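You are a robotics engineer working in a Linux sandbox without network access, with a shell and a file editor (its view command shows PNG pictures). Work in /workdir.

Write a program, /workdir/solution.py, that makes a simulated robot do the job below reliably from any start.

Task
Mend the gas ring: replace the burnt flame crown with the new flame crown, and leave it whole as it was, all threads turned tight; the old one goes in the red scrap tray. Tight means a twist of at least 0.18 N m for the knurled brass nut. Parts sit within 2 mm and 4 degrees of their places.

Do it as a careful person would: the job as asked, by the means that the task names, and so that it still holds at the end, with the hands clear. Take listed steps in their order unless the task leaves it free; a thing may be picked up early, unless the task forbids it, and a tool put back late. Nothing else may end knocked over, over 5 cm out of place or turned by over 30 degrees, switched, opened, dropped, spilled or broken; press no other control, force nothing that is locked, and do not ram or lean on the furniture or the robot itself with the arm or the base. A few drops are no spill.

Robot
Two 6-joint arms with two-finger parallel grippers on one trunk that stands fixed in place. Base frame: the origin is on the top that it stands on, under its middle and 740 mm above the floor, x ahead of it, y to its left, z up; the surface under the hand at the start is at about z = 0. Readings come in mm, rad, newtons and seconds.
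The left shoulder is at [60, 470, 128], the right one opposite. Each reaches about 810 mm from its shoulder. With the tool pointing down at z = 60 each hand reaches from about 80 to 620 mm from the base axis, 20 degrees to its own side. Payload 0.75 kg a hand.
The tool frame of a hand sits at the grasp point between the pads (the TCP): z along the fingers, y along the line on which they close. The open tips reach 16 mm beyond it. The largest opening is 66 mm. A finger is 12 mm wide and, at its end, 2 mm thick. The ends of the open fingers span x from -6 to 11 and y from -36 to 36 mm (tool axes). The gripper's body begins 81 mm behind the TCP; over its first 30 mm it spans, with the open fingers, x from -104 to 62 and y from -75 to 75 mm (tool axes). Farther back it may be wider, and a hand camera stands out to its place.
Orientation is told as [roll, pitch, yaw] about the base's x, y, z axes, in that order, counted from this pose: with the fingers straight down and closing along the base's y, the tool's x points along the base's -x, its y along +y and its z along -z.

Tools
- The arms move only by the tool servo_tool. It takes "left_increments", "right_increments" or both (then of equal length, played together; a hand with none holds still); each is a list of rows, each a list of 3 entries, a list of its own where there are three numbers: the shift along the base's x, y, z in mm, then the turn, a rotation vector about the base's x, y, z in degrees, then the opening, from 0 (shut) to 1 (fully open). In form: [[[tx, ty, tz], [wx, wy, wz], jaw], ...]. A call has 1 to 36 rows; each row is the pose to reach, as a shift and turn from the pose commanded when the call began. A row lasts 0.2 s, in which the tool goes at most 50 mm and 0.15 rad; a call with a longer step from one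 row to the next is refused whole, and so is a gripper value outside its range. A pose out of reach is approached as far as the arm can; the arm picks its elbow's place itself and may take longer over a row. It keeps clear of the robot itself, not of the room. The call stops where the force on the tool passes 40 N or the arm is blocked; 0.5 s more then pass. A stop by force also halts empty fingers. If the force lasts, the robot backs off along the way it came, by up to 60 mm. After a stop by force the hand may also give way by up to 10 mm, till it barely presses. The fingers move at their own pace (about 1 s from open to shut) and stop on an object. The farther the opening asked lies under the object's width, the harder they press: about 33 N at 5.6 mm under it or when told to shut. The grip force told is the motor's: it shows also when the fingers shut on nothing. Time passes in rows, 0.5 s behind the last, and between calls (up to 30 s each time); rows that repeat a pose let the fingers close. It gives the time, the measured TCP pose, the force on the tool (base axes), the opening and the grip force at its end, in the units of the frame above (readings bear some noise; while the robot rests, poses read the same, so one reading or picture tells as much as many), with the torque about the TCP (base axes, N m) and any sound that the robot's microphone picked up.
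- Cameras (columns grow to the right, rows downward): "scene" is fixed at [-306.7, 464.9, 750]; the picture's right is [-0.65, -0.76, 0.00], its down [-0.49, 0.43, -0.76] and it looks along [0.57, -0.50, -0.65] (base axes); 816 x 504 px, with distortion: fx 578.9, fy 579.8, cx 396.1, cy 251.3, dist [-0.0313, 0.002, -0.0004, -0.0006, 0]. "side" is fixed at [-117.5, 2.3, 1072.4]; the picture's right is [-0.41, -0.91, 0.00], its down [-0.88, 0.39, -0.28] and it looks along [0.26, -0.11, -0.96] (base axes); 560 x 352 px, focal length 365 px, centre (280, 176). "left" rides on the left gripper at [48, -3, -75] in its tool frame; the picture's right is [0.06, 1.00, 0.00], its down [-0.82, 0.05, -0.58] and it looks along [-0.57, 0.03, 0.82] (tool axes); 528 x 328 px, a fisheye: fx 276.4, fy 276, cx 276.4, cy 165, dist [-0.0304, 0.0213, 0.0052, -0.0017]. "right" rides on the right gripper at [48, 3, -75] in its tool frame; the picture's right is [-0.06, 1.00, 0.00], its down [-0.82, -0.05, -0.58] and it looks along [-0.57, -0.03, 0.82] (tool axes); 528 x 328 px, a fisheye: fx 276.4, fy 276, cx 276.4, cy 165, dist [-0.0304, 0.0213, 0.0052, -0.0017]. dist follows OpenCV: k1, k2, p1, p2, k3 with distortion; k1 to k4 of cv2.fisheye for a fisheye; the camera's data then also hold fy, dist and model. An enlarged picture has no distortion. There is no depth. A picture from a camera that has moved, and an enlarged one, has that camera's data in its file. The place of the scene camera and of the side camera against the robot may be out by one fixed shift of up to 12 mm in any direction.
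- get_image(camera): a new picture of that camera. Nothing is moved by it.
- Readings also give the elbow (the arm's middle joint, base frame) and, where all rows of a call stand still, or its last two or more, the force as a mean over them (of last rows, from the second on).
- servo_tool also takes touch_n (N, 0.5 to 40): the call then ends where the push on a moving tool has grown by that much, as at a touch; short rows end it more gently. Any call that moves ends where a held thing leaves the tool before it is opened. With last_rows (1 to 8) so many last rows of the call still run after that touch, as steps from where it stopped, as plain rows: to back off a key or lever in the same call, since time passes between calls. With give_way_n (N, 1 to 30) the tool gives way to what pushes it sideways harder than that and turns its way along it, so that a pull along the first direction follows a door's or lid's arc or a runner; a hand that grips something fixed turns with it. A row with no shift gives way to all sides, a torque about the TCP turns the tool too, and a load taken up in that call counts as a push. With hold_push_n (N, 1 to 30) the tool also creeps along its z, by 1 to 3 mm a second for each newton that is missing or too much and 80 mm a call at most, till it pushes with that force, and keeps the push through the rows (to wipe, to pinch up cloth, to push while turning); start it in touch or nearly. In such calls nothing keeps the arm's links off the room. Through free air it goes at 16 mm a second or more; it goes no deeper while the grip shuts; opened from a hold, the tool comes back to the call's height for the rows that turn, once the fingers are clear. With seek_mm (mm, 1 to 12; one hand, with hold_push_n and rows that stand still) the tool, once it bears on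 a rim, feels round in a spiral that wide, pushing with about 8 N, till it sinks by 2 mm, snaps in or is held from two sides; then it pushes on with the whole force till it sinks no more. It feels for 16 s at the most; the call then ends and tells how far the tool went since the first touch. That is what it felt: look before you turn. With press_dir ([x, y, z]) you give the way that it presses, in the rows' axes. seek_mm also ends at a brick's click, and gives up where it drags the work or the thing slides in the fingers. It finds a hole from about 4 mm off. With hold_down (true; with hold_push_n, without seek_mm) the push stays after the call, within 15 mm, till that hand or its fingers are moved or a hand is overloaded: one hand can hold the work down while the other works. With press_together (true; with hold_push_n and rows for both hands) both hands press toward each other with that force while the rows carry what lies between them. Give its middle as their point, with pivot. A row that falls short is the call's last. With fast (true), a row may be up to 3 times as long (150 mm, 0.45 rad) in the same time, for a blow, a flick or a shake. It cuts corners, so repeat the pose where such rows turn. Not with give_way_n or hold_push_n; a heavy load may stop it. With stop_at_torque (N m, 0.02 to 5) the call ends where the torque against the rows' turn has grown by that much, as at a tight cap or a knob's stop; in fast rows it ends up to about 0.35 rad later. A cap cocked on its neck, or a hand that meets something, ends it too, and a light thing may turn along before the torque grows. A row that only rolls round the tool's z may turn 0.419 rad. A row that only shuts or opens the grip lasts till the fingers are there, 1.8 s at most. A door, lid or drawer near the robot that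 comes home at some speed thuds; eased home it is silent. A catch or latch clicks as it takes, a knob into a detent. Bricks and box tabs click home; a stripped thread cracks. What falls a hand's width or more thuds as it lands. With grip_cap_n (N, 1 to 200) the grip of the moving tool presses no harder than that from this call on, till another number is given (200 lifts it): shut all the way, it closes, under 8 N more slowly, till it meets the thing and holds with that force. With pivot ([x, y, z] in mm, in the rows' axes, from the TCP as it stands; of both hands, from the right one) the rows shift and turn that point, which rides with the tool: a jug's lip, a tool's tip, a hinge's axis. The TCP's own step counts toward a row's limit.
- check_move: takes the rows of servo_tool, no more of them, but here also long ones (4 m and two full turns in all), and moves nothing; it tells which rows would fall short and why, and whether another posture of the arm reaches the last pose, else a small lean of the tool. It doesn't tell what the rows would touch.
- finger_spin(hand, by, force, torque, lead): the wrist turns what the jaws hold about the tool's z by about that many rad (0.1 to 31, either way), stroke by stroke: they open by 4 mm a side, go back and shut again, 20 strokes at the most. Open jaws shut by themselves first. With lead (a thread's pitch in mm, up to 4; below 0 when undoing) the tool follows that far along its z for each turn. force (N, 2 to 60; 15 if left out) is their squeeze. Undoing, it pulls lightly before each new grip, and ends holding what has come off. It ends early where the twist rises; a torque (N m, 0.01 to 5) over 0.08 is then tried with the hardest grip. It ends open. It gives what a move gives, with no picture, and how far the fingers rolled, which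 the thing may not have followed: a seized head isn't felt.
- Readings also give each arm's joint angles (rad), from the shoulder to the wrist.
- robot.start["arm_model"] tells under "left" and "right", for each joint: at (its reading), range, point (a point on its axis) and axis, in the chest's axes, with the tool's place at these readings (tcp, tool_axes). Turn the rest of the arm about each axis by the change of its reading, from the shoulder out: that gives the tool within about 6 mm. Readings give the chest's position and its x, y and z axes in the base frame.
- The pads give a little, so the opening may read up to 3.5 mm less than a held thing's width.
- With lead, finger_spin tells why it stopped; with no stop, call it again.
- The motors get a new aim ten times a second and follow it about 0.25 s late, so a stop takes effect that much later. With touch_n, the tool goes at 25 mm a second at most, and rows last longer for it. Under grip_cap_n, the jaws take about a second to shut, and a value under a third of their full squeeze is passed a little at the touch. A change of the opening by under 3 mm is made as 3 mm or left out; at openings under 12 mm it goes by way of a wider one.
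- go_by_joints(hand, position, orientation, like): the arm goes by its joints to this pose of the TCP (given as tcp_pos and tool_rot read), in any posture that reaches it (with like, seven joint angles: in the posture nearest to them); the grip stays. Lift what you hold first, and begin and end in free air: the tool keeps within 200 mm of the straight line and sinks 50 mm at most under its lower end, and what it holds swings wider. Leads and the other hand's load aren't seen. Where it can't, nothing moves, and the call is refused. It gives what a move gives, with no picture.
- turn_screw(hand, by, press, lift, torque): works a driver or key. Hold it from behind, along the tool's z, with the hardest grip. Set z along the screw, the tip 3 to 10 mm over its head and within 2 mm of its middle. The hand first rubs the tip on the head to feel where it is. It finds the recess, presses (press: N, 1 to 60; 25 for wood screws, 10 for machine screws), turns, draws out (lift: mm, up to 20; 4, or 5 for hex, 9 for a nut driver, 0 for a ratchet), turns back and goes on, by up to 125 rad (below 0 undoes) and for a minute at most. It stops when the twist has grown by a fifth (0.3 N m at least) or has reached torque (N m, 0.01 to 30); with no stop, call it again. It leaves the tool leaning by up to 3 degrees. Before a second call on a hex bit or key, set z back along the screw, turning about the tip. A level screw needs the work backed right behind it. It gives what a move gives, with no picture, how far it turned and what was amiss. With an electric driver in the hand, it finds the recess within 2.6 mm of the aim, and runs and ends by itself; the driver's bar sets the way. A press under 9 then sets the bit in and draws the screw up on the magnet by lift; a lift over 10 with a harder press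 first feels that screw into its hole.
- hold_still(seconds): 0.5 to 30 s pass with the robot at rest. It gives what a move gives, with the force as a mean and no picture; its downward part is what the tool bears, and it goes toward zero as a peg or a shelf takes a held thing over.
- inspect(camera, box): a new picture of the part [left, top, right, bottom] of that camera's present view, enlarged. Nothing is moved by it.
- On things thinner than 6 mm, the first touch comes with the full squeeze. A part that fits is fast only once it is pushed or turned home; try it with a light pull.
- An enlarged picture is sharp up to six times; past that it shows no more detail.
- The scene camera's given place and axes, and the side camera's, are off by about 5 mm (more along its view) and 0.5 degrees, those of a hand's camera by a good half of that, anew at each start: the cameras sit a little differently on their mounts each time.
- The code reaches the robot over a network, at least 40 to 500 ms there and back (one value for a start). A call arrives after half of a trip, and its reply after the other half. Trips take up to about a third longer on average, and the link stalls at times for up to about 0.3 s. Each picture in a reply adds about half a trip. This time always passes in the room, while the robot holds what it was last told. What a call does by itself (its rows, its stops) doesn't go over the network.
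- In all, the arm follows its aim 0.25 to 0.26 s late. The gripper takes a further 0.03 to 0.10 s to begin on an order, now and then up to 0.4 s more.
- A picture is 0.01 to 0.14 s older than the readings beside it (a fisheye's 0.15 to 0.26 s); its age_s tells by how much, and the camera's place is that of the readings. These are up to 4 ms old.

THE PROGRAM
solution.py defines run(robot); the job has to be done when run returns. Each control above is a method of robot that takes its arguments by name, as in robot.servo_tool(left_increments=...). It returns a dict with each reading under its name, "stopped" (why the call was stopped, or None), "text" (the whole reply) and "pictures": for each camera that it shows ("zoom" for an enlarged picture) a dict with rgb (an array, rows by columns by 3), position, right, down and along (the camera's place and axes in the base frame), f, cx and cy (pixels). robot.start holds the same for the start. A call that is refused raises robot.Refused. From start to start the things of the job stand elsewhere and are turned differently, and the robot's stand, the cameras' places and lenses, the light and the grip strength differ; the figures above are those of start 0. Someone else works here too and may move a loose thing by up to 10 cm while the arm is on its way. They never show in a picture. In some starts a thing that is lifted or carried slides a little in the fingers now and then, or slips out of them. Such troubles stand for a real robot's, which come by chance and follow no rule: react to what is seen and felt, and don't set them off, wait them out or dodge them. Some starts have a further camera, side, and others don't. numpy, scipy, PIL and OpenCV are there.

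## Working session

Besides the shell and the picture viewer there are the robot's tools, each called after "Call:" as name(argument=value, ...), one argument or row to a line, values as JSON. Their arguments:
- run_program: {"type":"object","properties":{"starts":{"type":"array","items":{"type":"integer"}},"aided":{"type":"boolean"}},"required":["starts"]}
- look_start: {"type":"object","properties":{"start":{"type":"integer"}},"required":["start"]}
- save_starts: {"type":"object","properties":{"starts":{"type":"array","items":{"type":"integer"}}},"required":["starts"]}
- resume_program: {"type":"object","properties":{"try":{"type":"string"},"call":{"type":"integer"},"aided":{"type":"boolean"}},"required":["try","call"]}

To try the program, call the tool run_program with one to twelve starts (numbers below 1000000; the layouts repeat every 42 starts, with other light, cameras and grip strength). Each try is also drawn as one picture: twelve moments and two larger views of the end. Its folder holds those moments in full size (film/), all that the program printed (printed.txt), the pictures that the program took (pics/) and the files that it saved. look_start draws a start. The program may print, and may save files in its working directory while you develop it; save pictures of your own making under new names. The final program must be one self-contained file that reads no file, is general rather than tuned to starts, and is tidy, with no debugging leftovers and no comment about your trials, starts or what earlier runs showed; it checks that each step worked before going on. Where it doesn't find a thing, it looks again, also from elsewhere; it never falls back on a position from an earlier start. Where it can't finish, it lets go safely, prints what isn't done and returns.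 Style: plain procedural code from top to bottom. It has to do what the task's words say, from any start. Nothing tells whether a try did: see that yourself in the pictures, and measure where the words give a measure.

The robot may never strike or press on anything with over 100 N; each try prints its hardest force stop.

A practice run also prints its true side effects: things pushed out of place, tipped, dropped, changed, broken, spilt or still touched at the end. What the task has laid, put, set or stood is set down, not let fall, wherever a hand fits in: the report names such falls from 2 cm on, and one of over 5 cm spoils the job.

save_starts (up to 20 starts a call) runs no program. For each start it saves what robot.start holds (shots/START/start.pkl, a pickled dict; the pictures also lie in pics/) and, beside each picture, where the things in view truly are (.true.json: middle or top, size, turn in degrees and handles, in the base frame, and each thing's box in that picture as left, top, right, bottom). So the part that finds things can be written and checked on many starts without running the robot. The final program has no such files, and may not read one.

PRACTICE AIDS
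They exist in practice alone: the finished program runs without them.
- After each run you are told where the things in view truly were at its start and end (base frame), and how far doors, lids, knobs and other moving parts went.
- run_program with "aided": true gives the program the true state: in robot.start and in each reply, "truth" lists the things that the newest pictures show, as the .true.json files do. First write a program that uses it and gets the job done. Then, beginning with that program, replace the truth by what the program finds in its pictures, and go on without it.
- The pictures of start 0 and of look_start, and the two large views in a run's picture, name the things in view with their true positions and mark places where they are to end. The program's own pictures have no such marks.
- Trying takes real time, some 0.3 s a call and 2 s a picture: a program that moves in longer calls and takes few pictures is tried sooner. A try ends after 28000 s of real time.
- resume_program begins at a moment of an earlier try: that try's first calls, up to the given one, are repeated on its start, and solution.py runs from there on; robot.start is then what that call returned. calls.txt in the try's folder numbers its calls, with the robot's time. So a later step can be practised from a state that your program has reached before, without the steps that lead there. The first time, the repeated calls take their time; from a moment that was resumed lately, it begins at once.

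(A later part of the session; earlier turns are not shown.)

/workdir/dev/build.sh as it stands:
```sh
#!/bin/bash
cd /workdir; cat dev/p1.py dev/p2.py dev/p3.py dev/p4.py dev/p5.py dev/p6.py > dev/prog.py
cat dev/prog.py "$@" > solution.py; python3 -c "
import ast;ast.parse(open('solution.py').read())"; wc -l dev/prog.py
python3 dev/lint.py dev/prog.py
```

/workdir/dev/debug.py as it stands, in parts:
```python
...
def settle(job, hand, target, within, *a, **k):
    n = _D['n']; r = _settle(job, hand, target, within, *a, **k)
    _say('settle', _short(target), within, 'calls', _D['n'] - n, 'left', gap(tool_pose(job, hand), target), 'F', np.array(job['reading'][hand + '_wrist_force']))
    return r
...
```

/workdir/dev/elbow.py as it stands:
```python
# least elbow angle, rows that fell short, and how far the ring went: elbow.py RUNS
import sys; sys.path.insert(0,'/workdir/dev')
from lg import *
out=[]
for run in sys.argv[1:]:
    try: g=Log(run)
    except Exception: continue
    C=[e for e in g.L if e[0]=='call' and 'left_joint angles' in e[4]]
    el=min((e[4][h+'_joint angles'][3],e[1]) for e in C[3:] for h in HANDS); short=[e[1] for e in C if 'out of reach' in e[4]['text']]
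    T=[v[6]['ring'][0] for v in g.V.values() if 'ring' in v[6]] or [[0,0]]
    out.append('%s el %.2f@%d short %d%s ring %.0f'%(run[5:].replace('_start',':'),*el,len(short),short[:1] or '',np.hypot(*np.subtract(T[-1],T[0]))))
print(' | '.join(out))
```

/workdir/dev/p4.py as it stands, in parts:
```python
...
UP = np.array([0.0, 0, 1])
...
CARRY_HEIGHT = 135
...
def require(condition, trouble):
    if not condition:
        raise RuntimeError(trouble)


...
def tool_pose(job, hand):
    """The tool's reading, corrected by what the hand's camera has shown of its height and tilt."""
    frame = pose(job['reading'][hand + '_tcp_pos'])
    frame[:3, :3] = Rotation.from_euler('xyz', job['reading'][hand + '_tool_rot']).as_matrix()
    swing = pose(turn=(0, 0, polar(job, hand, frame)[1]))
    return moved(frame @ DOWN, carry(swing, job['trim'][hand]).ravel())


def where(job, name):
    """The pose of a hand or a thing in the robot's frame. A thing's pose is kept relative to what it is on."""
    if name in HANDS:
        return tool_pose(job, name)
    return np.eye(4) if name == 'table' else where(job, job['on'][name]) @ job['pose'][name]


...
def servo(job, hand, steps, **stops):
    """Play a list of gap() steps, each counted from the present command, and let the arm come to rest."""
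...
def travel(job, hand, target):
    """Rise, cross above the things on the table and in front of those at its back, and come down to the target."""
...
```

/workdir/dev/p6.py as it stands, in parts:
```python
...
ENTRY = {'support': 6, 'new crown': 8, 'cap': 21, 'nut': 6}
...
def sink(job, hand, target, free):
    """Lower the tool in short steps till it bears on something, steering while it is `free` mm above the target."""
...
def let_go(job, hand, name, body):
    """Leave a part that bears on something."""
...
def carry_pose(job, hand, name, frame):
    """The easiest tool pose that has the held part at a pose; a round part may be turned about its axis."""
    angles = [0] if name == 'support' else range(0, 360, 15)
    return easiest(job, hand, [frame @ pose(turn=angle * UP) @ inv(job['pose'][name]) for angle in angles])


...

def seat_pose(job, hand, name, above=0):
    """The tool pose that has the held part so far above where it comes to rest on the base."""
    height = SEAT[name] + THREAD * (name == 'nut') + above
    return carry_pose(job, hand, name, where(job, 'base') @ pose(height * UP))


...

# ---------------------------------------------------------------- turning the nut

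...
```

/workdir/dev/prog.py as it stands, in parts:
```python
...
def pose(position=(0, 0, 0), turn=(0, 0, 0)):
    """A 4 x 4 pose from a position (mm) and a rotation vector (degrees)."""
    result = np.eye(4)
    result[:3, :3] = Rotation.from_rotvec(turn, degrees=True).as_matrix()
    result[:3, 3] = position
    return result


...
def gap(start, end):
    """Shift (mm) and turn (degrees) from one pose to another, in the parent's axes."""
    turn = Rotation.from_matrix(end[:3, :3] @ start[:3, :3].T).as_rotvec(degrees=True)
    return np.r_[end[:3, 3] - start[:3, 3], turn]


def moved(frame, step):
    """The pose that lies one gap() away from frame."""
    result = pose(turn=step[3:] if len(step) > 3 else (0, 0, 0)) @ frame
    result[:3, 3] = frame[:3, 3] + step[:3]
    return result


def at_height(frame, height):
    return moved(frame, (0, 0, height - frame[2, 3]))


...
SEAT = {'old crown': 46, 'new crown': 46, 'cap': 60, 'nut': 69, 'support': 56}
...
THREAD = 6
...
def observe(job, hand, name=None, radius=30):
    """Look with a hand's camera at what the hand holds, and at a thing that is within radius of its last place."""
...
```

```bash
cd /workdir/dev && cat p5.py && cat debug.py && cat /tmp/res.py shim.py
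```

```text
# ---------------------------------------------------------------- looking

CLOSE_BOX = [176, 0, 376, 200]
CELL = 3


def take_view(job, camera, box=None):
    robot = job['robot']
    reply = robot.inspect(camera=camera, box=box) if box else robot.get_image(camera=camera)
    view = as_view(reply['pictures']['zoom' if box else camera])
    if camera in job['mount']:
        view['frame'] = tool_pose(job, camera) @ job['mount'][camera]
    return view


def fixed_views(job):
    return [take_view(job, camera) for camera in job['fixed cameras']]


def best_fit(results):
    return max(results, key=lambda result: result[1])


def find_mount(job, hand):
    """Work out where the camera sits on the hand from how it sees the fingers."""
    view = take_view(job, hand, [126, 0, 426, 300])
    view['frame'] = inv(tool_pose(job, hand)) @ view['frame']
    view['rgb'] = np.repeat(view['rgb'].max(2, keepdims=True), 3, 2)
    fingers, slack = finger_shape(job['reading'][hand + '_width']), [4, 4, 4, 0.3, 0.3, 0.3]
    frame, share, _ = best_fit(fit([view], fingers, np.eye(4), [], slack, (24, 12, 6, 4), pose((x, y, 2)))
                               for x in (-6, 0, 6) for y in (-3, 3))
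    require(share > 0.6, f'the {hand} camera does not see its fingers')
    job['mount'][hand] = inv(frame) @ view['frame']


def over_seat(job, name):
    return job['pose'][name][2, 3] - SEAT[name]


def centred(job, name):
    return job['on'].get(name) == 'base' and np.hypot(*job['pose'][name][:2, 3]) < 2


def seated(job, name):
    """Whether a part lies in its place on the base; for the nut, anywhere along its thread."""
    return (centred(job, name) and tilt_of(job['pose'][name]) < 4
            and -2 < over_seat(job, name) < 2 + THREAD * (name == 'nut'))


def things(job, *names):
    """All known things but the named ones, as (shape, pose) pairs."""
    return [(SHAPE[other], where(job, other)) for other in job['on'] if known(job, other) and other not in names]


def surroundings(job, *names):
    """As things(), with the fingers of both hands."""
    fingers = [(finger_shape(job['reading'][hand + '_width']), tool_pose(job, hand)) for hand in HANDS]
    return fingers + things(job, *names)


def assembly(job, name, without=()):
    """The shape of a thing with its seated parts, and their surroundings. A crown's teeth would only mislead."""
    parts = [part for part in load(job, name) if seated(job, part) and 'crown' not in part and part not in without]
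    shape = joined(SHAPE[name], *[placed(SHAPE[part], job['pose'][part]) for part in parts])
    return shape, surroundings(job, name, *parts)


def askew(name, frame):
    """Whether a thing on the table is seen tilted by more than the errors of arm and picture explain."""
    return tilt_of(frame) > (45 if name == 'nut' else 14)


def countersunk(view, frame):
    """Whether the nut has its underside up, where the dark bore is wider."""
    angle = np.radians(np.arange(0, 360, 15))
    circles = [np.c_[r * np.cos(angle), r * np.sin(angle), np.full(24, HEIGHT['nut'])] for r in (3.8, 5.3)]
    inner, outer = sample(view['rgb'], project(view, carry(frame, circles)))[..., 0]
    return np.mean(inner < 0.72 * outer) > 0.5


def trim_arm(job, hand, frame):
    """A thing that stands flat on the table shows the arm's error. Returns its corrected pose."""
    before = tool_pose(job, hand)
    tilt = np.degrees(np.cross(frame[:3, 2], UP))
    rise = -(moved(before, np.r_[0, 0, 0, tilt]) @ inv(before) @ frame)[2, 3]
    job['trim'][hand] += carry(pose(turn=(0, 0, -polar(job, hand, before)[1])), [(0, 0, rise), tilt])
    return tool_pose(job, hand) @ inv(before) @ frame


def turns(name, limit=180):
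    """The turns, up to a limit either way, in which a thing looks different."""
    angles = np.arange(0, REPEAT[name], 5) - REPEAT[name] // 10 * 5
    return angles[abs(angles) <= limit]


def locate(job, views, name, places, radius):
    """The best fit of a thing that lies, perhaps askew, within radius of one of these places."""
    shape, others = assembly(job, name)
    scored = [pair for place in places
              for pair in sorted(sweep(views[0], shape, place, radius, turns(name)), key=lambda pair: -pair[0])[:2]]
    return best_fit(fit(views, shape, start, others, [5, 5, 5, 8, 8, 5], (16, 10, 6, 4))
                    for start in places[:1] + likeliest(scored, 24))


def follow(job, views, name, rises):
    """Measure a part near its last place, also so many mm higher or lower. Tells whether it was seen."""
    guess = where(job, name)
    result = fit(views, SHAPE[name], guess, surroundings(job, name), [2, 2, 2, 2, 2, 2])
    if result[1] < 0.55:
        result = best_fit([result, locate(job, views, name, [moved(guess, rise * UP) for rise in rises], 12)])
    if result[1] > 0.3:
        note(job, name, job['on'][name], result[0])
    return result[1] > 0.3


def see_part(job, views, name):
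    """Measure how a part lies on the base or in the tray. In its seat it can only shift, and the nut only rise."""
    body, others, rise = job['on'][name], surroundings(job, name), np.clip(over_seat(job, name), 0, THREAD)
    require_found(job, name, follow(job, views, name, (0, -3, 3)))
    if name == 'nut' and centred(job, name):
        place, slack = pose((SEAT[name] + rise) * UP), [0.1, 0.1, 3, 0.01, 0.01, 2]
    elif seated(job, name):
        place, slack = upright(job['pose'][name], SEAT[name]), [1, 1, 0.01, 0.01, 0.01, 2]
    else:
        return
    note(job, name, body, fit(views, SHAPE[name], where(job, body) @ place, others, slack, (12, 6, 4))[0])


def see_body(job, hand, views, name, radius, loose):
    """Measure where a thing on the table stands, and with that the arm's error. Loose parts only help to find it."""
    shape, others = assembly(job, name)
    guess, tilt = where(job, name), 0.2 if name in ('tray', 'cap', 'nut') else 3
    slack, reaches = [10, 10, 10, tilt, tilt, 5], (20, 10, 6, 4)
    best = fit(views, shape, guess, others, slack, reaches)
    for span in (radius, 15):
        if best[1] < 0.7:
            starts = likeliest(sweep(views[0], shape, best[0] if best[1] > 0.4 else guess, span, turns(name, 40)), 3)
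            best = best_fit([best] + [fit(views, shape, start, others, slack, reaches) for start in starts])
    frame, share, _ = best
    if name == 'base' and share > 0.3:
        note(job, name, 'table', frame)
        shape, others = assembly(job, name, loose)
        frame, share, _ = fit(views, shape, frame, others, slack, reaches[1:])
    require_found(job, name, share > 0.45)
    if name == 'nut' and not askew(name, frame) and countersunk(views[1], frame):
        frame = frame @ pose(HEIGHT[name] * UP) @ DOWN
    note(job, name, 'table', frame if askew(name, frame) else trim_arm(job, hand, frame))


def observe(job, hand, name=None, radius=30):
    """Look with a hand's camera at what the hand holds, and at a thing that is within radius of its last place."""
    views = [take_view(job, hand), take_view(job, hand, CLOSE_BOX)]
    for held in load(job, hand):
        follow(job, views, held, (0, -4, -8, -12))
    if name:
        body = name if job['on'][name] == 'table' else job['on'][name]
        see_body(job, hand, views, body, radius, ('cap', 'support', name))
        for view in views:
            view['frame'] = tool_pose(job, hand) @ job['mount'][hand]
        if name != body:
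            see_part(job, views, name)
    return views


def paint_seen(view, points):
    """The paint that the picture shows at each point, judged against the green of the table; -1 out of sight."""
    tints = tint(view['rgb'])
    green = np.minimum(-tints[..., 1], tints[..., 2])
    tints += tint(PAINT[TABLE]) - np.median(tints[green > np.percentile(green, 80)], 0)
    seen = cv2.remap(tints, project(view, points).astype(np.float32), None, cv2.INTER_LINEAR, borderValue=[np.nan] * 3)
    distance = np.linalg.norm(seen[..., None, :] - tint(PAINT[:FINGER]), axis=-1)
    return np.where(np.isnan(seen[..., 0]), -1, distance.argmin(-1))


def blobs(view, name):
    """The likeliest places for a thing: patches of its paint and size with bare table round them."""
    grid = np.dstack(np.meshgrid(np.arange(-30, 660, CELL), np.arange(-630, 630, CELL), 40 if name == 'base' else 10))
    paint = paint_seen(view, grid)
    ticks = np.arange(-(2 * RADIUS[name] // CELL), 2 * RADIUS[name] // CELL + 1) * CELL
    radius = np.hypot(*np.meshgrid(ticks, ticks)) / RADIUS[name]
    score = np.ones(paint.shape, np.float32)
    for wanted, zone in ((COLOUR[name], np.clip(4.4 - 4 * radius, 0, 1)), (TABLE, abs(radius - 1.6) < 0.3)):
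        score *= cv2.filter2D(np.float32(paint == wanted), -1, zone / zone.sum(), borderType=cv2.BORDER_CONSTANT)
    peaks = (score >= cv2.dilate(score, np.ones((9, 9)))) & (score > 0.02)
    return likeliest(zip(score[peaks], map(pose, grid[peaks] * [1, 1, 0])), 4, 1.5 * RADIUS[name])


def postures(name, place):
    """The ways in which a thing can lie at a place on the table: flat, and the nut also on its side."""
    side = pose((-HEIGHT['nut'] / 2, 0, WIDTH['nut'] / 2), (0, 90, 0))
    return [place] + [place @ pose(turn=heading * UP) @ side for heading in range(0, 180, 20) if name == 'nut']


def slants(name, place):
    """The ways in which a part can lean on a low thing, or on the base, near a place."""
    axes = [carry(pose(turn=heading * UP), (1, 0, 0)) for heading in range(0, 360, 30)]
    return [upright(place, height) @ pose(turn=tilt * axis) @ pose(-HEIGHT[name] / 2 * UP)
            for tilt in (20, 35, 50) for height in (20, 56, 72) for axis in axes]


def best_quarter(job, views, frame):
    """Only the pipe tells the quarter turns of the base apart: the pose that explains the most edges."""
    shape, others = assembly(job, 'base')
    results = [fit(views, shape, frame @ pose(turn=angle * UP), others, np.ones(6), (4,)) for angle in QUARTERS]
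    return max(results, key=lambda result: (result[1] - 0.4) * result[2])[0]


def note_found(job, views, name, frame):
    """Note a thing that has turned up, with what it lies on."""
    if name == 'base':
        frame = best_quarter(job, views, frame)
    note(job, name, 'table', frame if askew(name, frame) else upright(frame))
    for body, floor in (('base', 20), ('tray', -20)) if name in SEAT else ():
        if np.hypot(*gap(where(job, body), frame)[:2]) < RADIUS[body] - 18 and frame[2, 3] > floor:
            note(job, name, body, frame)


def spot(job, camera, name):
    """Look for a thing on all the table that a camera sees, and check its shape in enlarged pictures."""
    view = take_view(job, camera)
    shape, others = assembly(job, name)
    size = np.array(view['rgb'].shape[1::-1])
    lookalikes = [where(job, other) for other in ('cap', 'nut', 'new crown') if known(job, other)]
    for place in blobs(view, name):
        guess = place @ pose(turn=yaw_of(job['pose'].get(name, place)) * UP)
        pixels = project(view, carry(guess, RADIUS[name] * np.r_[np.eye(3), -np.eye(3)]))
        side = int(np.clip(1.6 * np.ptp(pixels, axis=0).max(), 120, size.min()))
        corner = np.clip(pixels.mean(0) - side / 2, 0, size - side).astype(int)
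        zoom = take_view(job, camera, np.r_[corner, corner + side].tolist())
        starts = [start for posture in postures(name, guess)
                  for start in likeliest(sweep(zoom, shape, posture, 10 + RADIUS[name] / 3, turns(name)), 4)]
        frame, share, count = best_fit(fit([zoom], shape, start, others, [10, 10, 8, 3, 3, 5])
                                       for start in [guess] + starts)
        apart = all(np.linalg.norm(gap(frame, other)[:3]) > 25 for other in lookalikes)
        if apart and share > 0.5 and count > (300 if name == 'base' else 40):
            return note_found(job, [zoom], name, frame)


def spot_near(job, name, centre, rolls):
    """Look from above for a thing round a known place, where it may also lie on or lean against another."""
    place = upright(where(job, centre))
    hand = min(HANDS, key=lambda side: polar(job, side, place)[0])
    use(job, hand)
    tools = [at_height(aimed(job, hand, place[:3, 3], roll) @ pose((60, 0, 0)), CARRY_HEIGHT + 30) for roll in rolls]
    travel(job, hand, easiest(job, hand, tools))
    places = postures(name, place) + [upright(place, height) for height in range(11, 80, 11) if name in SEAT]
    views = observe(job, hand)
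    frame, share, _ = locate(job, views, name, places, 110)
    if share < 0.65 and name in SEAT:
        leaning = locate(job, views, name, slants(name, place), 90)
        frame, share = leaning[:2] if leaning[1] > 0.65 else (frame, share)
    if share > 0.45:
        note_found(job, views, name, frame)
        observe(job, hand, name)


def search(job, name):
    """Find a lost thing: round its last place, with the fixed cameras, from several places, and last on the base."""
    if name == job['just lost']:
        job['just lost'] = None
        spot_near(job, name, name, ROLLS)
    for camera in job['fixed cameras']:
        if not known(job, name):
            use(job, None)
            spot(job, camera, name)
    for x, y, roll in [(x, y, roll) for roll in (0, 120, -120) for x, y in ((260, 360), (200, 150), (420, 400))]:
        for hand, side in zip(HANDS, (1, -1)):
            if not known(job, name):
                use(job, hand)
                travel(job, hand, aimed(job, hand, (x, side * y, 250), side * roll))
                spot(job, hand, name)
    for rolls in np.split(ROLLS, 3):
        if not known(job, name) and name in SEAT and known(job, 'base'):
            spot_near(job, name, 'base', rolls)
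    require(known(job, name), f'the {name} is nowhere to be seen')

# ======== debug wrapper
import pickle, traceback, copy, time
np.set_printoptions(precision=2, suppress=True, linewidth=200)
_NAMES = {'pan support': 'support', 'new flame crown': 'new crown', 'burnt flame crown': 'old crown', 'enamel burner cap': 'cap',
          'knurled brass nut': 'nut', 'red scrap tray': 'tray', 'cast iron gas ring': 'ring', 'leaflet': 'leaflet'}
_D = {'log': [], 'n': 0, 'job': None, 'truth': {}, 'depth': 0, 'out': open('trace.txt', 'w'), 'views': 0}
def _say(*a): print('%4d' % _D['n'], ' ' * _D['depth'], *a, file=_D['out'], flush=True)
def _state(job): return copy.deepcopy({k: v for k, v in job.items() if k not in ('robot', 'reading', 'bare')})
def _note(r):
    for t in r.get('truth') or []:
        if t['name'] in _NAMES and 'centre' in t:
            v = (t['centre'][:2], t['foot_top_z'], t['yaw'], t['tilt'])
            if _D['truth'].get(_NAMES[t['name']]) != v: _say('   TRUE', _NAMES[t['name']], v)
            _D['truth'][_NAMES[t['name']]] = v
class _Spy:
    def __init__(s, robot): s._r = robot; s.start = robot.start; s.Refused = robot.Refused
    def __getattr__(s, k):
        def f(**a):
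            r = getattr(s._r, k)(**a); _D['n'] += 1; _note(r)
            _D['log'].append(('call', _D['n'], k, a, {x: y for x, y in r.items() if x not in ('pictures', 'truth')}))
            if r.get('stopped'): _say('STOPPED', k, r['stopped'])
            for l in r['text'].split('\n'):
                if 'sound' in l.lower() or 'heard' in l.lower(): _say('SOUND', l[:200])
            if k == 'finger_spin': _say('SPIN', a, [l for l in r['text'].split('\n') if not l.startswith(('left_', 'right_', 'chest'))])
            for p in (r.get('pictures') or {}).values():
                q = dict(p); q['rgb'] = cv2.imencode('.jpg', p['rgb'], [cv2.IMWRITE_JPEG_QUALITY, 97, cv2.IMWRITE_JPEG_SAMPLING_FACTOR, 0x111111])[1]; _D['pic'] = q
            return r
        return f
def _short(x):
    if isinstance(x, np.ndarray): return str(np.round(x[:3, 3] if x.shape == (4, 4) else x, 1)) if x.size <= 16 else '..'
    if isinstance(x, (list, tuple)): return '[' + ','.join(_short(y) for y in x[:14]) + ']'
    return '' if isinstance(x, dict) else ('%.2f' % x if isinstance(x, float) else str(x))
def _trace(name):
    if name not in globals(): return
    inner = globals()[name]
    def outer(*a, **k):
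        _say(name, *[_short(x) for x in a]); _D['depth'] += 1
        _D['log'].append(('enter', _D['n'], name, [_short(x) for x in a], _state(_D['job'])))
        try: r = inner(*a, **k)
        except Exception as x:
            if name == 'bring': _say('TROUBLE', x)
            raise
        finally: _D['depth'] -= 1
        if r is not None and name != 'observe': _say('=', name, _short(r))
        return r
    globals()[name] = outer
_take_view = take_view
def take_view(job, camera, box=None):
    v = _take_view(job, camera, box); v['id'] = _D['n']
    _D['log'].append(('view', _D['n'], camera, _D['pic'], v['frame'].copy(), _state(job), dict(_D['truth']),
                      {h: (tool_pose(job, h), job['reading'][h + '_width']) for h in ('left', 'right')}))
    return v
def _which(shape):
    for k, s in SHAPE.items():
        if s is shape: return k
    return 'fingers' if shape['paint'][0] == FINGER else '+' + _D['whole']
_assembly = assembly
def assembly(job, name, *a): _D['whole'] = name; return _assembly(job, name, *a)
_fit = fit
def fit(views, shape, guess, others, *a, **k):
    r = _fit(views, shape, guess, others, *a, **k); w = _which(shape); up = pose((0, 0, 70 if 'base' in w else 0))
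    _say('  fit', w, 'q %.2f n %d' % r[1:3], 'at', (r[0] @ up)[:3, 3], 'yaw %.1f' % yaw_of(r[0]), 'moved', gap(guess @ up, r[0] @ up))
    _D['log'].append(('fit', _D['n'], w, [v.get('id') for v in views], guess, r, [(_which(s), f, s['quads'][..., 1].max() * 2 - 84) for s, f in others], _state(_D['job'])))
    return r
_trim_arm = trim_arm
def trim_arm(job, hand, *a):
    r = _trim_arm(job, hand, *a); _say('  trim', job['trim'][hand].ravel()[2:5]); return r
_see_part = see_part
def see_part(job, views, name):
    _see_part(job, views, name); P = job['pose'][name]; _say('  part', name, P[:3, 3], 'tilt %.1f yaw %.1f' % (tilt_of(P), yaw_of(P)), seated(job, name), _D['truth'].get(name))
_settle = settle
def settle(job, hand, target, within, *a, **k):
    n = _D['n']; r = _settle(job, hand, target, within, *a, **k)
    _say('settle', _short(target), within, 'calls', _D['n'] - n, 'left', gap(tool_pose(job, hand), target), 'F', np.array(job['reading'][hand + '_wrist_force']))
    return r
_set_jaw = set_jaw
def set_jaw(job, hand, width, *a, **k):
    t = tool_pose(job, hand); r = _set_jaw(job, hand, width, *a, **k)
    _say('jaw', width, '->', job['reading'][hand + '_width'], job['reading'][hand + '_grasp_force'], 'shift', gap(t, tool_pose(job, hand))); return r
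for _n in 'park find_mount observe reach_round sink let_go set_down put_on free_spot unscrew screw_on lift tip_over spot spot_near choose_way clear_hands bring back_off tighten wrench twist_steps'.split(): _trace(_n)
_mend = mend
def mend(job):
    _D['job'] = job; _note(job['reading'])
    if SEED_TRUTH:
        for k, n in (('base', 'support'), ('new crown', 'new crown'), ('tray', 'tray')):
            if n in _D['truth']: note(job, k, 'table', pose(_D['truth'][n][0] + [0], (0, 0, _D['truth'][n][2])))
    return (globals().get('script') or _mend)(job)
_run = run
def run(robot):
    _D['log'].append(('start', 0, {x: y for x, y in robot.start.items() if x != 'pictures'}))
    try: _run(_Spy(robot))
    except Exception: print(traceback.format_exc().strip().split('\n')[-1]); _say(traceback.format_exc())
    finally: pickle.dump(_D['log'], open('log.pkl', 'wb')); print('calls', _D['n'], 'cpu %.0f' % time.process_time())
SEED_TRUTH = False

def script(job):
    for n in ('old crown', 'nut', 'support'): del job['on'][n], job['pose'][n]
    job['on']['new crown'], job['pose']['new crown'] = 'base', pose(46 * UP)
    job['lost'] = {'base', 'tray', 'nut', 'support'}
    job['on']['support'], job['pose']['support'] = 'table', pose((224, -302, 0), (0, 0, -40)); job['lost'].discard('support')
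    try: job['robot'].get_image(camera='side')
    except Exception: job['fixed cameras'] = ['scene']
    print(manage(job, 'nut', 'base'), manage(job, 'support', 'base')); clear_hands(job)
_AM={'left': {'at': [0.54873, -0.02705, 0.00017, 1.5619, -0.00017, 1.62612, 0.54576], 'range': [[-3.05433, 3.05433], [-1.81514, 1.22173], [0.0, 0.0], [0.03491, 3.10669], [-3.05433, 3.05433], [-1.8326, 2.19911], [-3.05433, 3.05433]], 'point': [[60.0, 470.0, -48.0], [60.0, 470.0, 0.0], [60.0, 470.0, 0.0], [103.9, 443.2, 301.5], [274.4, 338.9, 308.7], [359.6, 286.8, 312.3], [357.9, 287.9, 207.6]], 'axis': [[0.0, 0.0, -1.0], [0.5216, 0.8532, 0.0], [0.0, 0.0, 0.0], [0.5216, 0.8532, 0.0], [-0.8526, 0.5213, -0.036], [0.5216, 0.8532, 0.0002], [0.0164, -0.0103, 0.9998]], 'slides': [False, False, False, False, False, False, False], 'tcp': [356.4, 288.8, 112.6], 'tool_axes': [[-0.9999, 0.0021, 0.0157], [0.0022, 0.9999, 0.0102], [-0.0156, 0.0103, -0.9998]]}, 'right': {'at': [0.96342, 0.6339, 0.0, 0.58573, 0.00157, 1.94465, 0.954], 'range': [[-3.05433, 3.05433], [-1.81514, 1.22173], [0.0, 0.0], [0.03491, 3.10669], [-3.05433, 3.05433], [-1.8326, 2.19911], [-3.05433, 3.05433]], 'point': [[60.0, -470.0, -48.0], [60.0, -470.0, 0.0], [60.0, -470.0, 0.0], [188.8, -284.7, 206.5], [296.0, -130.5, 275.3], [349.6, -53.4, 309.7], [348.1, -55.2, 205.0]], 'axis': [[0.0, 0.0, 1.0], [-0.8211, 0.5707, 0.0], [0.0, 0.0, 0.0], [-0.8211, 0.5707, 0.0], [0.5359, 0.771, 0.3441], [-0.8214, 0.5703, 0.0015], [-0.0141, -0.0177, -0.9997]], 'slides': [False, False, False, False, False, False, False], 'tcp': [346.8, -56.9, 110.0], 'tool_axes': [[-0.9999, -0.009, 0.0135], [-0.0093, 0.9998, -0.0176], [-0.0133, -0.0177, -0.9998]]}}
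_run2=run
def run(robot):
    robot.start.setdefault('arm_model',_AM); robot.start['pictures']={'side':0,'scene':0}
    _run2(robot)
```

```bash
cd /workdir && cat dev/ed.py && python3 - <<'E'
import sys; sys.path.insert(0,'dev')
p='dev/p6.py'; s=open(p).read()
a=s.index('def seat_pose'); b=s.index("# ---------------------------------------------------------------- turning the nut")
s=s[:a]+'''def seat_pose(job, hand, name, above=0, aside=0):
    """The tool pose that has the held part so far above its rest on the base, and so far toward the camera."""
    height = SEAT[name] + THREAD * (name == 'nut') + above
    tool = carry_pose(job, hand, name, where(job, 'base') @ pose(height * UP))
    return moved(tool, aside * tool[:3, 0] * [1, 1, 0])


def put_on(job, hand, name):
    """Line a part up over its seat by sight and lower it; where it keeps landing on an edge, try a little aside."""
    for radius in (110, 30):
        travel(job, hand, at_height(seat_pose(job, hand, name), CARRY_HEIGHT))
        observe(job, hand, 'base', radius)
    for aside in (0, 0, 1.2, -1.2, 0, 2.2, -2.2):
        for above, within in ((14, 1.5), (5, 0.8)):
            settle(job, hand, seat_pose(job, hand, name, ENTRY[name] + above, aside), within)
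            observe(job, hand, 'base')
        settle(job, hand, seat_pose(job, hand, name, ENTRY[name] + 3, aside), 0.4)
        sink(job, hand, seat_pose(job, hand, name, 0, aside), ENTRY[name] - 2)
        observe(job, hand, 'base')
        if abs(gap(tool_pose(job, hand), seat_pose(job, hand, name))[2]) < 2:
            let_go(job, hand, name, 'base')
            return
        servo(job, hand, [np.r_[15 * UP, 0, 0, 0]])
    require(False, f'the {name} does not go into its seat')

'''+s[b:]
open(p,'w').write(s)
E
dev/build.sh dev/debug.py
```

```text
class Ed:
    def __init__(s,p): s.p=p; s.s=open(p).read()
    def swap(e,name,new):
        s=e.s; i=s.index('\ndef '+name+'(')+1
        import re
        m=re.search(r'\n\n+(?=[^\s])',s[i:]); j=i+m.start() if m else len(s)
        e.s=s[:i]+new.strip('\n')+s[j:] if new else s[:i]+s[j:].lstrip('\n')
        if not e.s.endswith('\n'): e.s+='\n'
    def rep(e,a,b,n=1):
        assert e.s.count(a)>=1,('missing',a)
        assert n==0 or e.s.count(a)==n,('count',e.s.count(a),a)
        e.s=e.s.replace(a,b)
    def save(e): open(e.p,'w').write(e.s)
1306 dev/prog.py
unused: ['run'] long lines: []
```

Call:
run_program(
  starts=[1036,1038,211,1041,184,1033,210,1042,1027,1020],
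  aided=true,
)

```text
start 1036: the program ran to its end; ended at 1078 s after 855 calls; force stops 0; side effects: none; picture: runs/056_start1036/film.png
truly, at the start (base frame, mm): cast iron gas ring middle [333.0, 14.0, 41.0], turned -71.0 degrees; new flame crown middle [416.0, 393.0, 7.0], turned -75.0 degrees; enamel burner cap middle [320.0, 51.0, 65.0], turned -71.0 degrees; pan support middle [320.0, 51.0, 75.0], turned -71.0 degrees; knurled brass nut middle [320.0, 51.0, 76.0], turned -71.0 degrees; burnt flame crown middle [320.0, 51.0, 53.0], turned -71.0 degrees; scrap top [227.0, -388.0, 4.0], turned -56.0 degrees; leaflet middle [583.0, -135.0, 133.0], turned -91.0 degrees; red scrap tray middle [227.0, -388.0, 13.0], turned -56.0 degrees; short mould end middle [360.0, 532.0, 35.0], turned 0.0 degrees; draining block middle [360.0, 560.0, 10.0], turned -90.0 degrees
truly, at the end (base frame, mm): cast iron gas ring middle [332.0, 14.0, 41.0], turned -71.0 degrees; new flame crown middle [320.0, 52.0, 53.0], turned -110.0 degrees; enamel burner cap middle [319.0, 52.0, 64.0], turned -63.0 degrees; pan support middle [319.0, 52.0, 75.0], turned -70.0 degrees; knurled brass nut middle [319.0, 52.0, 75.0], turned 150.0 degrees; burnt flame crown middle [222.0, -383.0, 11.0], turned -40.0 degrees; scrap top [227.0, -388.0, 4.0], turned -56.0 degrees; red scrap tray middle [227.0, -388.0, 13.0], turned -56.0 degrees; short mould end middle [360.0, 532.0, 35.0], turned 0.0 degrees; short mould end middle [360.0, 588.0, 35.0], turned 0.0 degrees; draining block middle [360.0, 560.0, 10.0], turned -90.0 degrees; leaflet middle [583.0, -135.0, 133.0], turned -91.0 degrees
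The gas ring is mended.
calls 855 cpu 70

start 1038: the program ran to its end; ended at 1043 s after 833 calls; force stops 0; side effects: none; picture: runs/056_start1038/film.png
truly, at the start (base frame, mm): cast iron gas ring middle [292.0, -85.0, 41.0], turned -127.0 degrees; new flame crown middle [142.0, 255.0, 7.0], turned 94.0 degrees; enamel burner cap middle [316.0, -53.0, 65.0], turned -127.0 degrees; pan support middle [316.0, -53.0, 75.0], turned -127.0 degrees; knurled brass nut middle [316.0, -53.0, 76.0], turned -127.0 degrees; burnt flame crown middle [316.0, -53.0, 53.0], turned -127.0 degrees; scrap top [306.0, -377.0, 4.0], turned -55.0 degrees; red scrap tray middle [306.0, -377.0, 13.0], turned -55.0 degrees; leaflet middle [603.0, -47.0, 133.0], turned -96.0 degrees
truly, at the end (base frame, mm): cast iron gas ring middle [287.0, -95.0, 41.0], turned -127.0 degrees; new flame crown middle [311.0, -63.0, 53.0], turned 172.0 degrees; enamel burner cap middle [311.0, -63.0, 64.0], turned -173.0 degrees; pan support middle [311.0, -63.0, 75.0], turned -128.0 degrees; knurled brass nut middle [311.0, -63.0, 75.0], turned -8.0 degrees; burnt flame crown middle [306.0, -379.0, 11.0], turned -161.0 degrees; scrap top [306.0, -377.0, 4.0], turned -55.0 degrees; red scrap tray middle [306.0, -377.0, 13.0], turned -55.0 degrees; short mould end middle [360.0, 582.0, 35.0], turned 0.0 degrees; draining block middle [360.0, 610.0, 10.0], turned -90.0 degrees; short mould end middle [360.0, 638.0, 35.0], turned 0.0 degrees
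The gas ring is mended.
calls 833 cpu 50

start 211: the program ran to its end; ended at 970 s after 826 calls; force stops 0; side effects: none; picture: runs/056_start211/film.png
truly, at the start (base frame, mm): cast iron gas ring middle [280.0, -131.0, 41.0], turned -98.0 degrees; new flame crown middle [109.0, 45.0, 7.0], turned 32.0 degrees; enamel burner cap middle [286.0, -91.0, 65.0], turned -98.0 degrees; pan support middle [286.0, -91.0, 75.0], turned -98.0 degrees; knurled brass nut middle [286.0, -91.0, 76.0], turned -98.0 degrees; burnt flame crown middle [286.0, -91.0, 53.0], turned -98.0 degrees; scrap top [260.0, -417.0, 4.0], turned -100.0 degrees; short mould end middle [310.0, 582.0, 35.0], turned 0.0 degrees; short mould end middle [310.0, 638.0, 35.0], turned 0.0 degrees; red scrap tray middle [260.0, -417.0, 13.0], turned -100.0 degrees; draining block middle [310.0, 610.0, 10.0], turned -90.0 degrees; leaflet middle [532.0, -10.0, 133.0], turned -93.0 degrees
truly, at the end (base frame, mm): cast iron gas ring middle [276.0, -141.0, 41.0], turned -96.0 degrees; new flame crown middle [279.0, -101.0, 53.0], turned -6.0 degrees; enamel burner cap middle [279.0, -101.0, 64.0], turned -139.0 degrees; pan support middle [279.0, -101.0, 75.0], turned -96.0 degrees; knurled brass nut middle [280.0, -101.0, 75.0], turned 137.0 degrees; burnt flame crown middle [256.0, -415.0, 11.0], turned -145.0 degrees; scrap top [260.0, -417.0, 4.0], turned -100.0 degrees; red scrap tray middle [260.0, -417.0, 13.0], turned -100.0 degrees; short mould end middle [310.0, 582.0, 35.0], turned 0.0 degrees; draining block middle [310.0, 610.0, 10.0], turned -90.0 degrees; short mould end middle [310.0, 638.0, 35.0], turned 0.0 degrees
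The gas ring is mended.
calls 826 cpu 45

start 1041: the program ran to its end; ended at 1299 s after 1031 calls; force stops 0; side effects: none; picture: runs/056_start1041/film.png
truly, at the start (base frame, mm): cast iron gas ring middle [270.0, -79.0, 41.0], turned -129.0 degrees; new flame crown middle [295.0, 271.0, 7.0], turned 165.0 degrees; enamel burner cap middle [295.0, -47.0, 65.0], turned -129.0 degrees; pan support middle [295.0, -47.0, 75.0], turned -129.0 degrees; knurled brass nut middle [295.0, -47.0, 76.0], turned -129.0 degrees; burnt flame crown middle [295.0, -47.0, 53.0], turned -129.0 degrees; scrap top [416.0, -419.0, 4.0], turned -84.0 degrees; red scrap tray middle [416.0, -419.0, 13.0], turned -84.0 degrees; leaflet middle [571.0, -20.0, 133.0], turned -83.0 degrees
truly, at the end (base frame, mm): cast iron gas ring middle [264.0, -77.0, 41.0], turned -127.0 degrees; new flame crown middle [288.0, -45.0, 53.0], turned 144.0 degrees; enamel burner cap middle [288.0, -46.0, 64.0], turned -117.0 degrees; pan support middle [289.0, -45.0, 75.0], turned -127.0 degrees; knurled brass nut middle [288.0, -45.0, 75.0], turned -79.0 degrees; burnt flame crown middle [417.0, -419.0, 11.0], turned -174.0 degrees; scrap top [416.0, -419.0, 4.0], turned -84.0 degrees; red scrap tray middle [416.0, -419.0, 13.0], turned -84.0 degrees; short mould end middle [360.0, 582.0, 35.0], turned 0.0 degrees; draining block middle [360.0, 610.0, 10.0], turned -90.0 degrees; short mould end middle [360.0, 638.0, 35.0], turned 0.0 degrees
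Bringing the nut to the table: stopped in row 13 (right hand): the held thing left the tool; the commanded pose is now the measured one.
Bringing the nut to the table: stopped in row 11 (right hand): the held thing left the tool; the commanded pose is now the measured one.
The gas ring is mended.
calls 1031 cpu 80

start 184: the program ran to its end; ended at 1431 s after 1136 calls; force stops 0; side effects: none; picture: runs/056_start184/film.png
truly, at the start (base frame, mm): cast iron gas ring middle [282.0, -27.0, 41.0], turned -135.0 degrees; new flame crown middle [491.0, 395.0, 7.0], turned -104.0 degrees; enamel burner cap middle [310.0, 2.0, 65.0], turned -135.0 degrees; pan support middle [310.0, 2.0, 75.0], turned -135.0 degrees; knurled brass nut middle [310.0, 2.0, 76.0], turned -135.0 degrees; burnt flame crown middle [310.0, 2.0, 53.0], turned -135.0 degrees; scrap top [226.0, -339.0, 4.0], turned -59.0 degrees; red scrap tray middle [226.0, -339.0, 13.0], turned -59.0 degrees; leaflet middle [603.0, -74.0, 133.0], turned -91.0 degrees
truly, at the end (base frame, mm): cast iron gas ring middle [280.0, -25.0, 41.0], turned -136.0 degrees; new flame crown middle [309.0, 3.0, 53.0], turned -166.0 degrees; enamel burner cap middle [309.0, 3.0, 64.0], turned -134.0 degrees; pan support middle [309.0, 4.0, 75.0], turned -136.0 degrees; knurled brass nut middle [309.0, 3.0, 75.0], turned -168.0 degrees; burnt flame crown middle [226.0, -338.0, 11.0], turned -163.0 degrees; scrap top [226.0, -339.0, 4.0], turned -59.0 degrees; red scrap tray middle [226.0, -339.0, 13.0], turned -59.0 degrees; short mould end middle [360.0, 582.0, 35.0], turned 0.0 degrees; draining block middle [360.0, 610.0, 10.0], turned -90.0 degrees
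Bringing the nut to the base: the nut is not where it was.
Bringing the nut to the base: the nut slipped out of the fingers.
Bringing the nut to the base: no such camera.
Bringing the nut to the base: the nut does not lie right.
Bringing the support to the base: the support slipped out of the fingers.
The gas ring is mended.
calls 1135 cpu 80

start 1033: the program ran to its end; ended at 1093 s after 817 calls; force stops 0; side effects: none; picture: runs/056_start1033/film.png
truly, at the start (base frame, mm): cast iron gas ring middle [285.0, 27.0, 41.0], turned -95.0 degrees; new flame crown middle [309.0, 241.0, 7.0], turned 109.0 degrees; enamel burner cap middle [288.0, 67.0, 65.0], turned -95.0 degrees; pan support middle [288.0, 67.0, 75.0], turned -95.0 degrees; knurled brass nut middle [288.0, 67.0, 76.0], turned -95.0 degrees; burnt flame crown middle [288.0, 67.0, 53.0], turned -95.0 degrees; scrap top [318.0, -347.0, 4.0], turned -114.0 degrees; leaflet middle [580.0, 92.0, 133.0], turned -101.0 degrees; red scrap tray middle [318.0, -347.0, 13.0], turned -114.0 degrees; short mould end middle [360.0, 582.0, 35.0], turned 0.0 degrees; draining block middle [360.0, 610.0, 10.0], turned -90.0 degrees
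truly, at the end (base frame, mm): cast iron gas ring middle [285.0, 29.0, 41.0], turned -94.0 degrees; new flame crown middle [288.0, 68.0, 53.0], turned 101.0 degrees; enamel burner cap middle [289.0, 69.0, 64.0], turned -109.0 degrees; pan support middle [287.0, 68.0, 75.0], turned -94.0 degrees; knurled brass nut middle [288.0, 69.0, 75.0], turned 56.0 degrees; burnt flame crown middle [319.0, -348.0, 11.0], turned -130.0 degrees; scrap top [318.0, -347.0, 4.0], turned -114.0 degrees; red scrap tray middle [318.0, -347.0, 13.0], turned -114.0 degrees; short mould end middle [360.0, 582.0, 35.0], turned 0.0 degrees; short mould end middle [360.0, 638.0, 35.0], turned 0.0 degrees
Bringing the old crown to the tray: the tray is not where it was.
The gas ring is mended.
calls 817 cpu 52

start 210: the program ran to its end; ended at 1397 s after 899 calls; force stops 0; side effects: none; picture: runs/056_start210/film.png
truly, at the start (base frame, mm): cast iron gas ring middle [268.0, -57.0, 41.0], turned -117.0 degrees; new flame crown middle [196.0, 329.0, 7.0], turned 173.0 degrees; enamel burner cap middle [287.0, -21.0, 65.0], turned -117.0 degrees; pan support middle [287.0, -21.0, 75.0], turned -117.0 degrees; knurled brass nut middle [287.0, -21.0, 76.0], turned -117.0 degrees; burnt flame crown middle [287.0, -21.0, 53.0], turned -117.0 degrees; scrap top [304.0, -487.0, 4.0], turned -72.0 degrees; leaflet middle [534.0, -191.0, 133.0], turned -88.0 degrees; red scrap tray middle [304.0, -487.0, 13.0], turned -72.0 degrees
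truly, at the end (base frame, mm): cast iron gas ring middle [267.0, -60.0, 41.0], turned -117.0 degrees; new flame crown middle [285.0, -24.0, 53.0], turned -117.0 degrees; enamel burner cap middle [286.0, -23.0, 64.0], turned -113.0 degrees; pan support middle [285.0, -24.0, 75.0], turned -117.0 degrees; knurled brass nut middle [286.0, -24.0, 75.0], turned 132.0 degrees; burnt flame crown middle [304.0, -487.0, 11.0], turned -176.0 degrees; scrap top [304.0, -487.0, 4.0], turned -72.0 degrees; short mould end middle [360.0, 482.0, 35.0], turned 0.0 degrees; red scrap tray middle [304.0, -487.0, 13.0], turned -72.0 degrees; short mould end middle [360.0, 538.0, 35.0], turned 0.0 degrees; draining block middle [360.0, 510.0, 10.0], turned -90.0 degrees; leaflet middle [534.0, -191.0, 133.0], turned -88.0 degrees
Bringing the support to the base: the support slipped out of the fingers.
The gas ring is mended.
calls 899 cpu 58

start 1042: the program ran to its end; ended at 1272 s after 965 calls; force stops 0; side effects: none; picture: runs/056_start1042/film.png
truly, at the start (base frame, mm): cast iron gas ring middle [233.0, -114.0, 41.0], turned -39.0 degrees; new flame crown middle [233.0, 158.0, 7.0], turned -14.0 degrees; enamel burner cap middle [201.0, -89.0, 65.0], turned -39.0 degrees; pan support middle [201.0, -89.0, 75.0], turned -39.0 degrees; knurled brass nut middle [201.0, -89.0, 76.0], turned -39.0 degrees; burnt flame crown middle [201.0, -89.0, 53.0], turned -39.0 degrees; scrap top [385.0, -408.0, 4.0], turned -112.0 degrees; red scrap tray middle [385.0, -408.0, 13.0], turned -112.0 degrees; leaflet middle [616.0, 108.0, 133.0], turned -87.0 degrees
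truly, at the end (base frame, mm): cast iron gas ring middle [229.0, -119.0, 41.0], turned -38.0 degrees; new flame crown middle [197.0, -94.0, 53.0], turned -23.0 degrees; enamel burner cap middle [197.0, -94.0, 64.0], turned -15.0 degrees; pan support middle [198.0, -94.0, 75.0], turned -38.0 degrees; knurled brass nut middle [197.0, -94.0, 75.0], turned -162.0 degrees; burnt flame crown middle [385.0, -408.0, 11.0], turned -97.0 degrees; scrap top [385.0, -408.0, 4.0], turned -112.0 degrees; red scrap tray middle [385.0, -408.0, 13.0], turned -112.0 degrees; short mould end middle [360.0, 582.0, 35.0], turned 0.0 degrees; draining block middle [360.0, 610.0, 10.0], turned -90.0 degrees; short mould end middle [360.0, 638.0, 35.0], turned 0.0 degrees
Bringing the cap to the base: the cap is not where it was.
The gas ring is mended.
calls 965 cpu 57

start 1027: the program ran to its end; ended at 963 s after 806 calls; force stops 0; side effects: none; picture: runs/056_start1027/film.png
truly, at the start (base frame, mm): cast iron gas ring middle [313.0, -99.0, 41.0], turned -119.0 degrees; new flame crown middle [275.0, 178.0, 7.0], turned 151.0 degrees; enamel burner cap middle [333.0, -64.0, 65.0], turned -119.0 degrees; pan support middle [333.0, -64.0, 75.0], turned -119.0 degrees; knurled brass nut middle [333.0, -64.0, 76.0], turned -119.0 degrees; burnt flame crown middle [333.0, -64.0, 53.0], turned -119.0 degrees; scrap top [295.0, -396.0, 4.0], turned -60.0 degrees; red scrap tray middle [295.0, -396.0, 13.0], turned -60.0 degrees; leaflet middle [586.0, -155.0, 133.0], turned -88.0 degrees
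truly, at the end (base frame, mm): cast iron gas ring middle [313.0, -100.0, 41.0], turned -119.0 degrees; new flame crown middle [333.0, -65.0, 53.0], turned 136.0 degrees; enamel burner cap middle [333.0, -64.0, 64.0], turned -163.0 degrees; pan support middle [332.0, -65.0, 75.0], turned -119.0 degrees; knurled brass nut middle [333.0, -65.0, 75.0], turned 98.0 degrees; burnt flame crown middle [293.0, -395.0, 11.0], turned -164.0 degrees; scrap top [295.0, -396.0, 4.0], turned -60.0 degrees; red scrap tray middle [295.0, -396.0, 13.0], turned -60.0 degrees; short mould end middle [360.0, 532.0, 35.0], turned 0.0 degrees; short mould end middle [360.0, 588.0, 35.0], turned 0.0 degrees; draining block middle [360.0, 560.0, 10.0], turned -90.0 degrees; leaflet middle [586.0, -155.0, 133.0], turned -88.0 degrees
The gas ring is mended.
calls 806 cpu 50

start 1020: the program ran to its end; ended at 1088 s after 826 calls; force stops 0; side effects: none; picture: runs/056_start1020/film.png
truly, at the start (base frame, mm): cast iron gas ring middle [266.0, 20.0, 41.0], turned -64.0 degrees; new flame crown middle [363.0, 305.0, 7.0], turned -120.0 degrees; enamel burner cap middle [248.0, 56.0, 65.0], turned -64.0 degrees; pan support middle [248.0, 56.0, 75.0], turned -64.0 degrees; knurled brass nut middle [248.0, 56.0, 76.0], turned -64.0 degrees; burnt flame crown middle [248.0, 56.0, 53.0], turned -64.0 degrees; scrap top [234.0, -285.0, 4.0], turned -94.0 degrees; leaflet middle [565.0, -135.0, 133.0], turned -88.0 degrees; red scrap tray middle [234.0, -285.0, 13.0], turned -94.0 degrees
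truly, at the end (base frame, mm): cast iron gas ring middle [265.0, 21.0, 41.0], turned -64.0 degrees; new flame crown middle [248.0, 56.0, 53.0], turned -154.0 degrees; enamel burner cap middle [248.0, 57.0, 64.0], turned -75.0 degrees; pan support middle [248.0, 58.0, 75.0], turned -65.0 degrees; knurled brass nut middle [248.0, 57.0, 75.0], turned -173.0 degrees; burnt flame crown middle [232.0, -286.0, 11.0], turned -65.0 degrees; scrap top [234.0, -285.0, 4.0], turned -94.0 degrees; red scrap tray middle [234.0, -285.0, 13.0], turned -94.0 degrees; short mould end middle [360.0, 582.0, 35.0], turned 0.0 degrees; draining block middle [360.0, 610.0, 10.0], turned -90.0 degrees; short mould end middle [360.0, 638.0, 35.0], turned 0.0 degrees; leaflet middle [565.0, -135.0, 133.0], turned -88.0 degrees
The gas ring is mended.
calls 826 cpu 62
```

```bash
cd /workdir; export OPENBLAS_NUM_THREADS=1; grep -n "TROUBLE\|tip_over\|spot\|park\|SOUND\|STOPPED" runs/056_start184/trace.txt | cut -c1-150 | tail -40; python3 dev/elbow.py runs/056_* | cut -c1-200
```

```text
19:   2   park  right
28:   4   spot  side base
38:   6   spot  side tray
44:   8   spot  side new crown
60:  12   spot  scene new crown
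77:  17   spot  left new crown
83:  19    park  left
137:  53    free_spot  right support []
138:  53    = free_spot [ 100. -190.    0.]
163:  72    park  right
360: 208    free_spot  left nut [[ 100. -190.    0.]]
361: 208    = free_spot [200. 140.   0.]
442: 266    free_spot  left cap [[ 100. -190.    0.],[200. 140.   0.]]
443: 266    = free_spot [310. 180.   0.]
470: 285    park  left
570: 357    park  right
829: 550   TROUBLE the nut is not where it was
836: 556   spot_near  nut nut ..
903: 588    STOPPED servo_tool stopped in row 8 (left hand): the held thing left the tool; the commanded pose is now the measured one
904: 588   TROUBLE the nut slipped out of the fingers
911: 594   spot_near  nut nut ..
974: 629   tip_over  left nut
975: 629    free_spot  left nut [[ 100. -190.    0.],[200. 140.   0.],[310. 180.   0.]]
976: 629    = free_spot [150.  80.   0.]
1001: 650    spot_near  nut nut ..
1055: 655    park  left
1057: 656    spot  side nut
1154: 661    spot  scene nut
1205: 664   TROUBLE no such camera
1246: 699   tip_over  left nut
1247: 699    free_spot  left nut [[ 100. -190.    0.],[200. 140.   0.],[310. 180.   0.],[150.  80.   0.]]
1248: 699    = free_spot [240. 200.   0.]
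1271: 719    spot_near  nut nut ..
1304: 727   TROUBLE the nut does not lie right
1525: 900    STOPPED servo_tool stopped in row 10 (left hand): the torque grew by the amount asked; the commanded pose is now the measured one
1622: 994    park  left
1654:1026    STOPPED servo_tool stopped in row 3 (right hand): the held thing left the tool; the commanded pose is now the measured one
1655:1026   TROUBLE the support slipped out of the fingers
1662:1032   spot_near  support support ..
1806:1132   park  right
056:1020 el 0.93@312 short 0 ring 1 | 056:1027 el 0.92@16 short 0 ring 1 | 056:1033 el 1.07@300 short 0 ring 2 | 056:1036 el 0.81@14 short 1[294] ring 1 | 056:1038 el 0.95@47 short 0 ring 11 | 056:104
```

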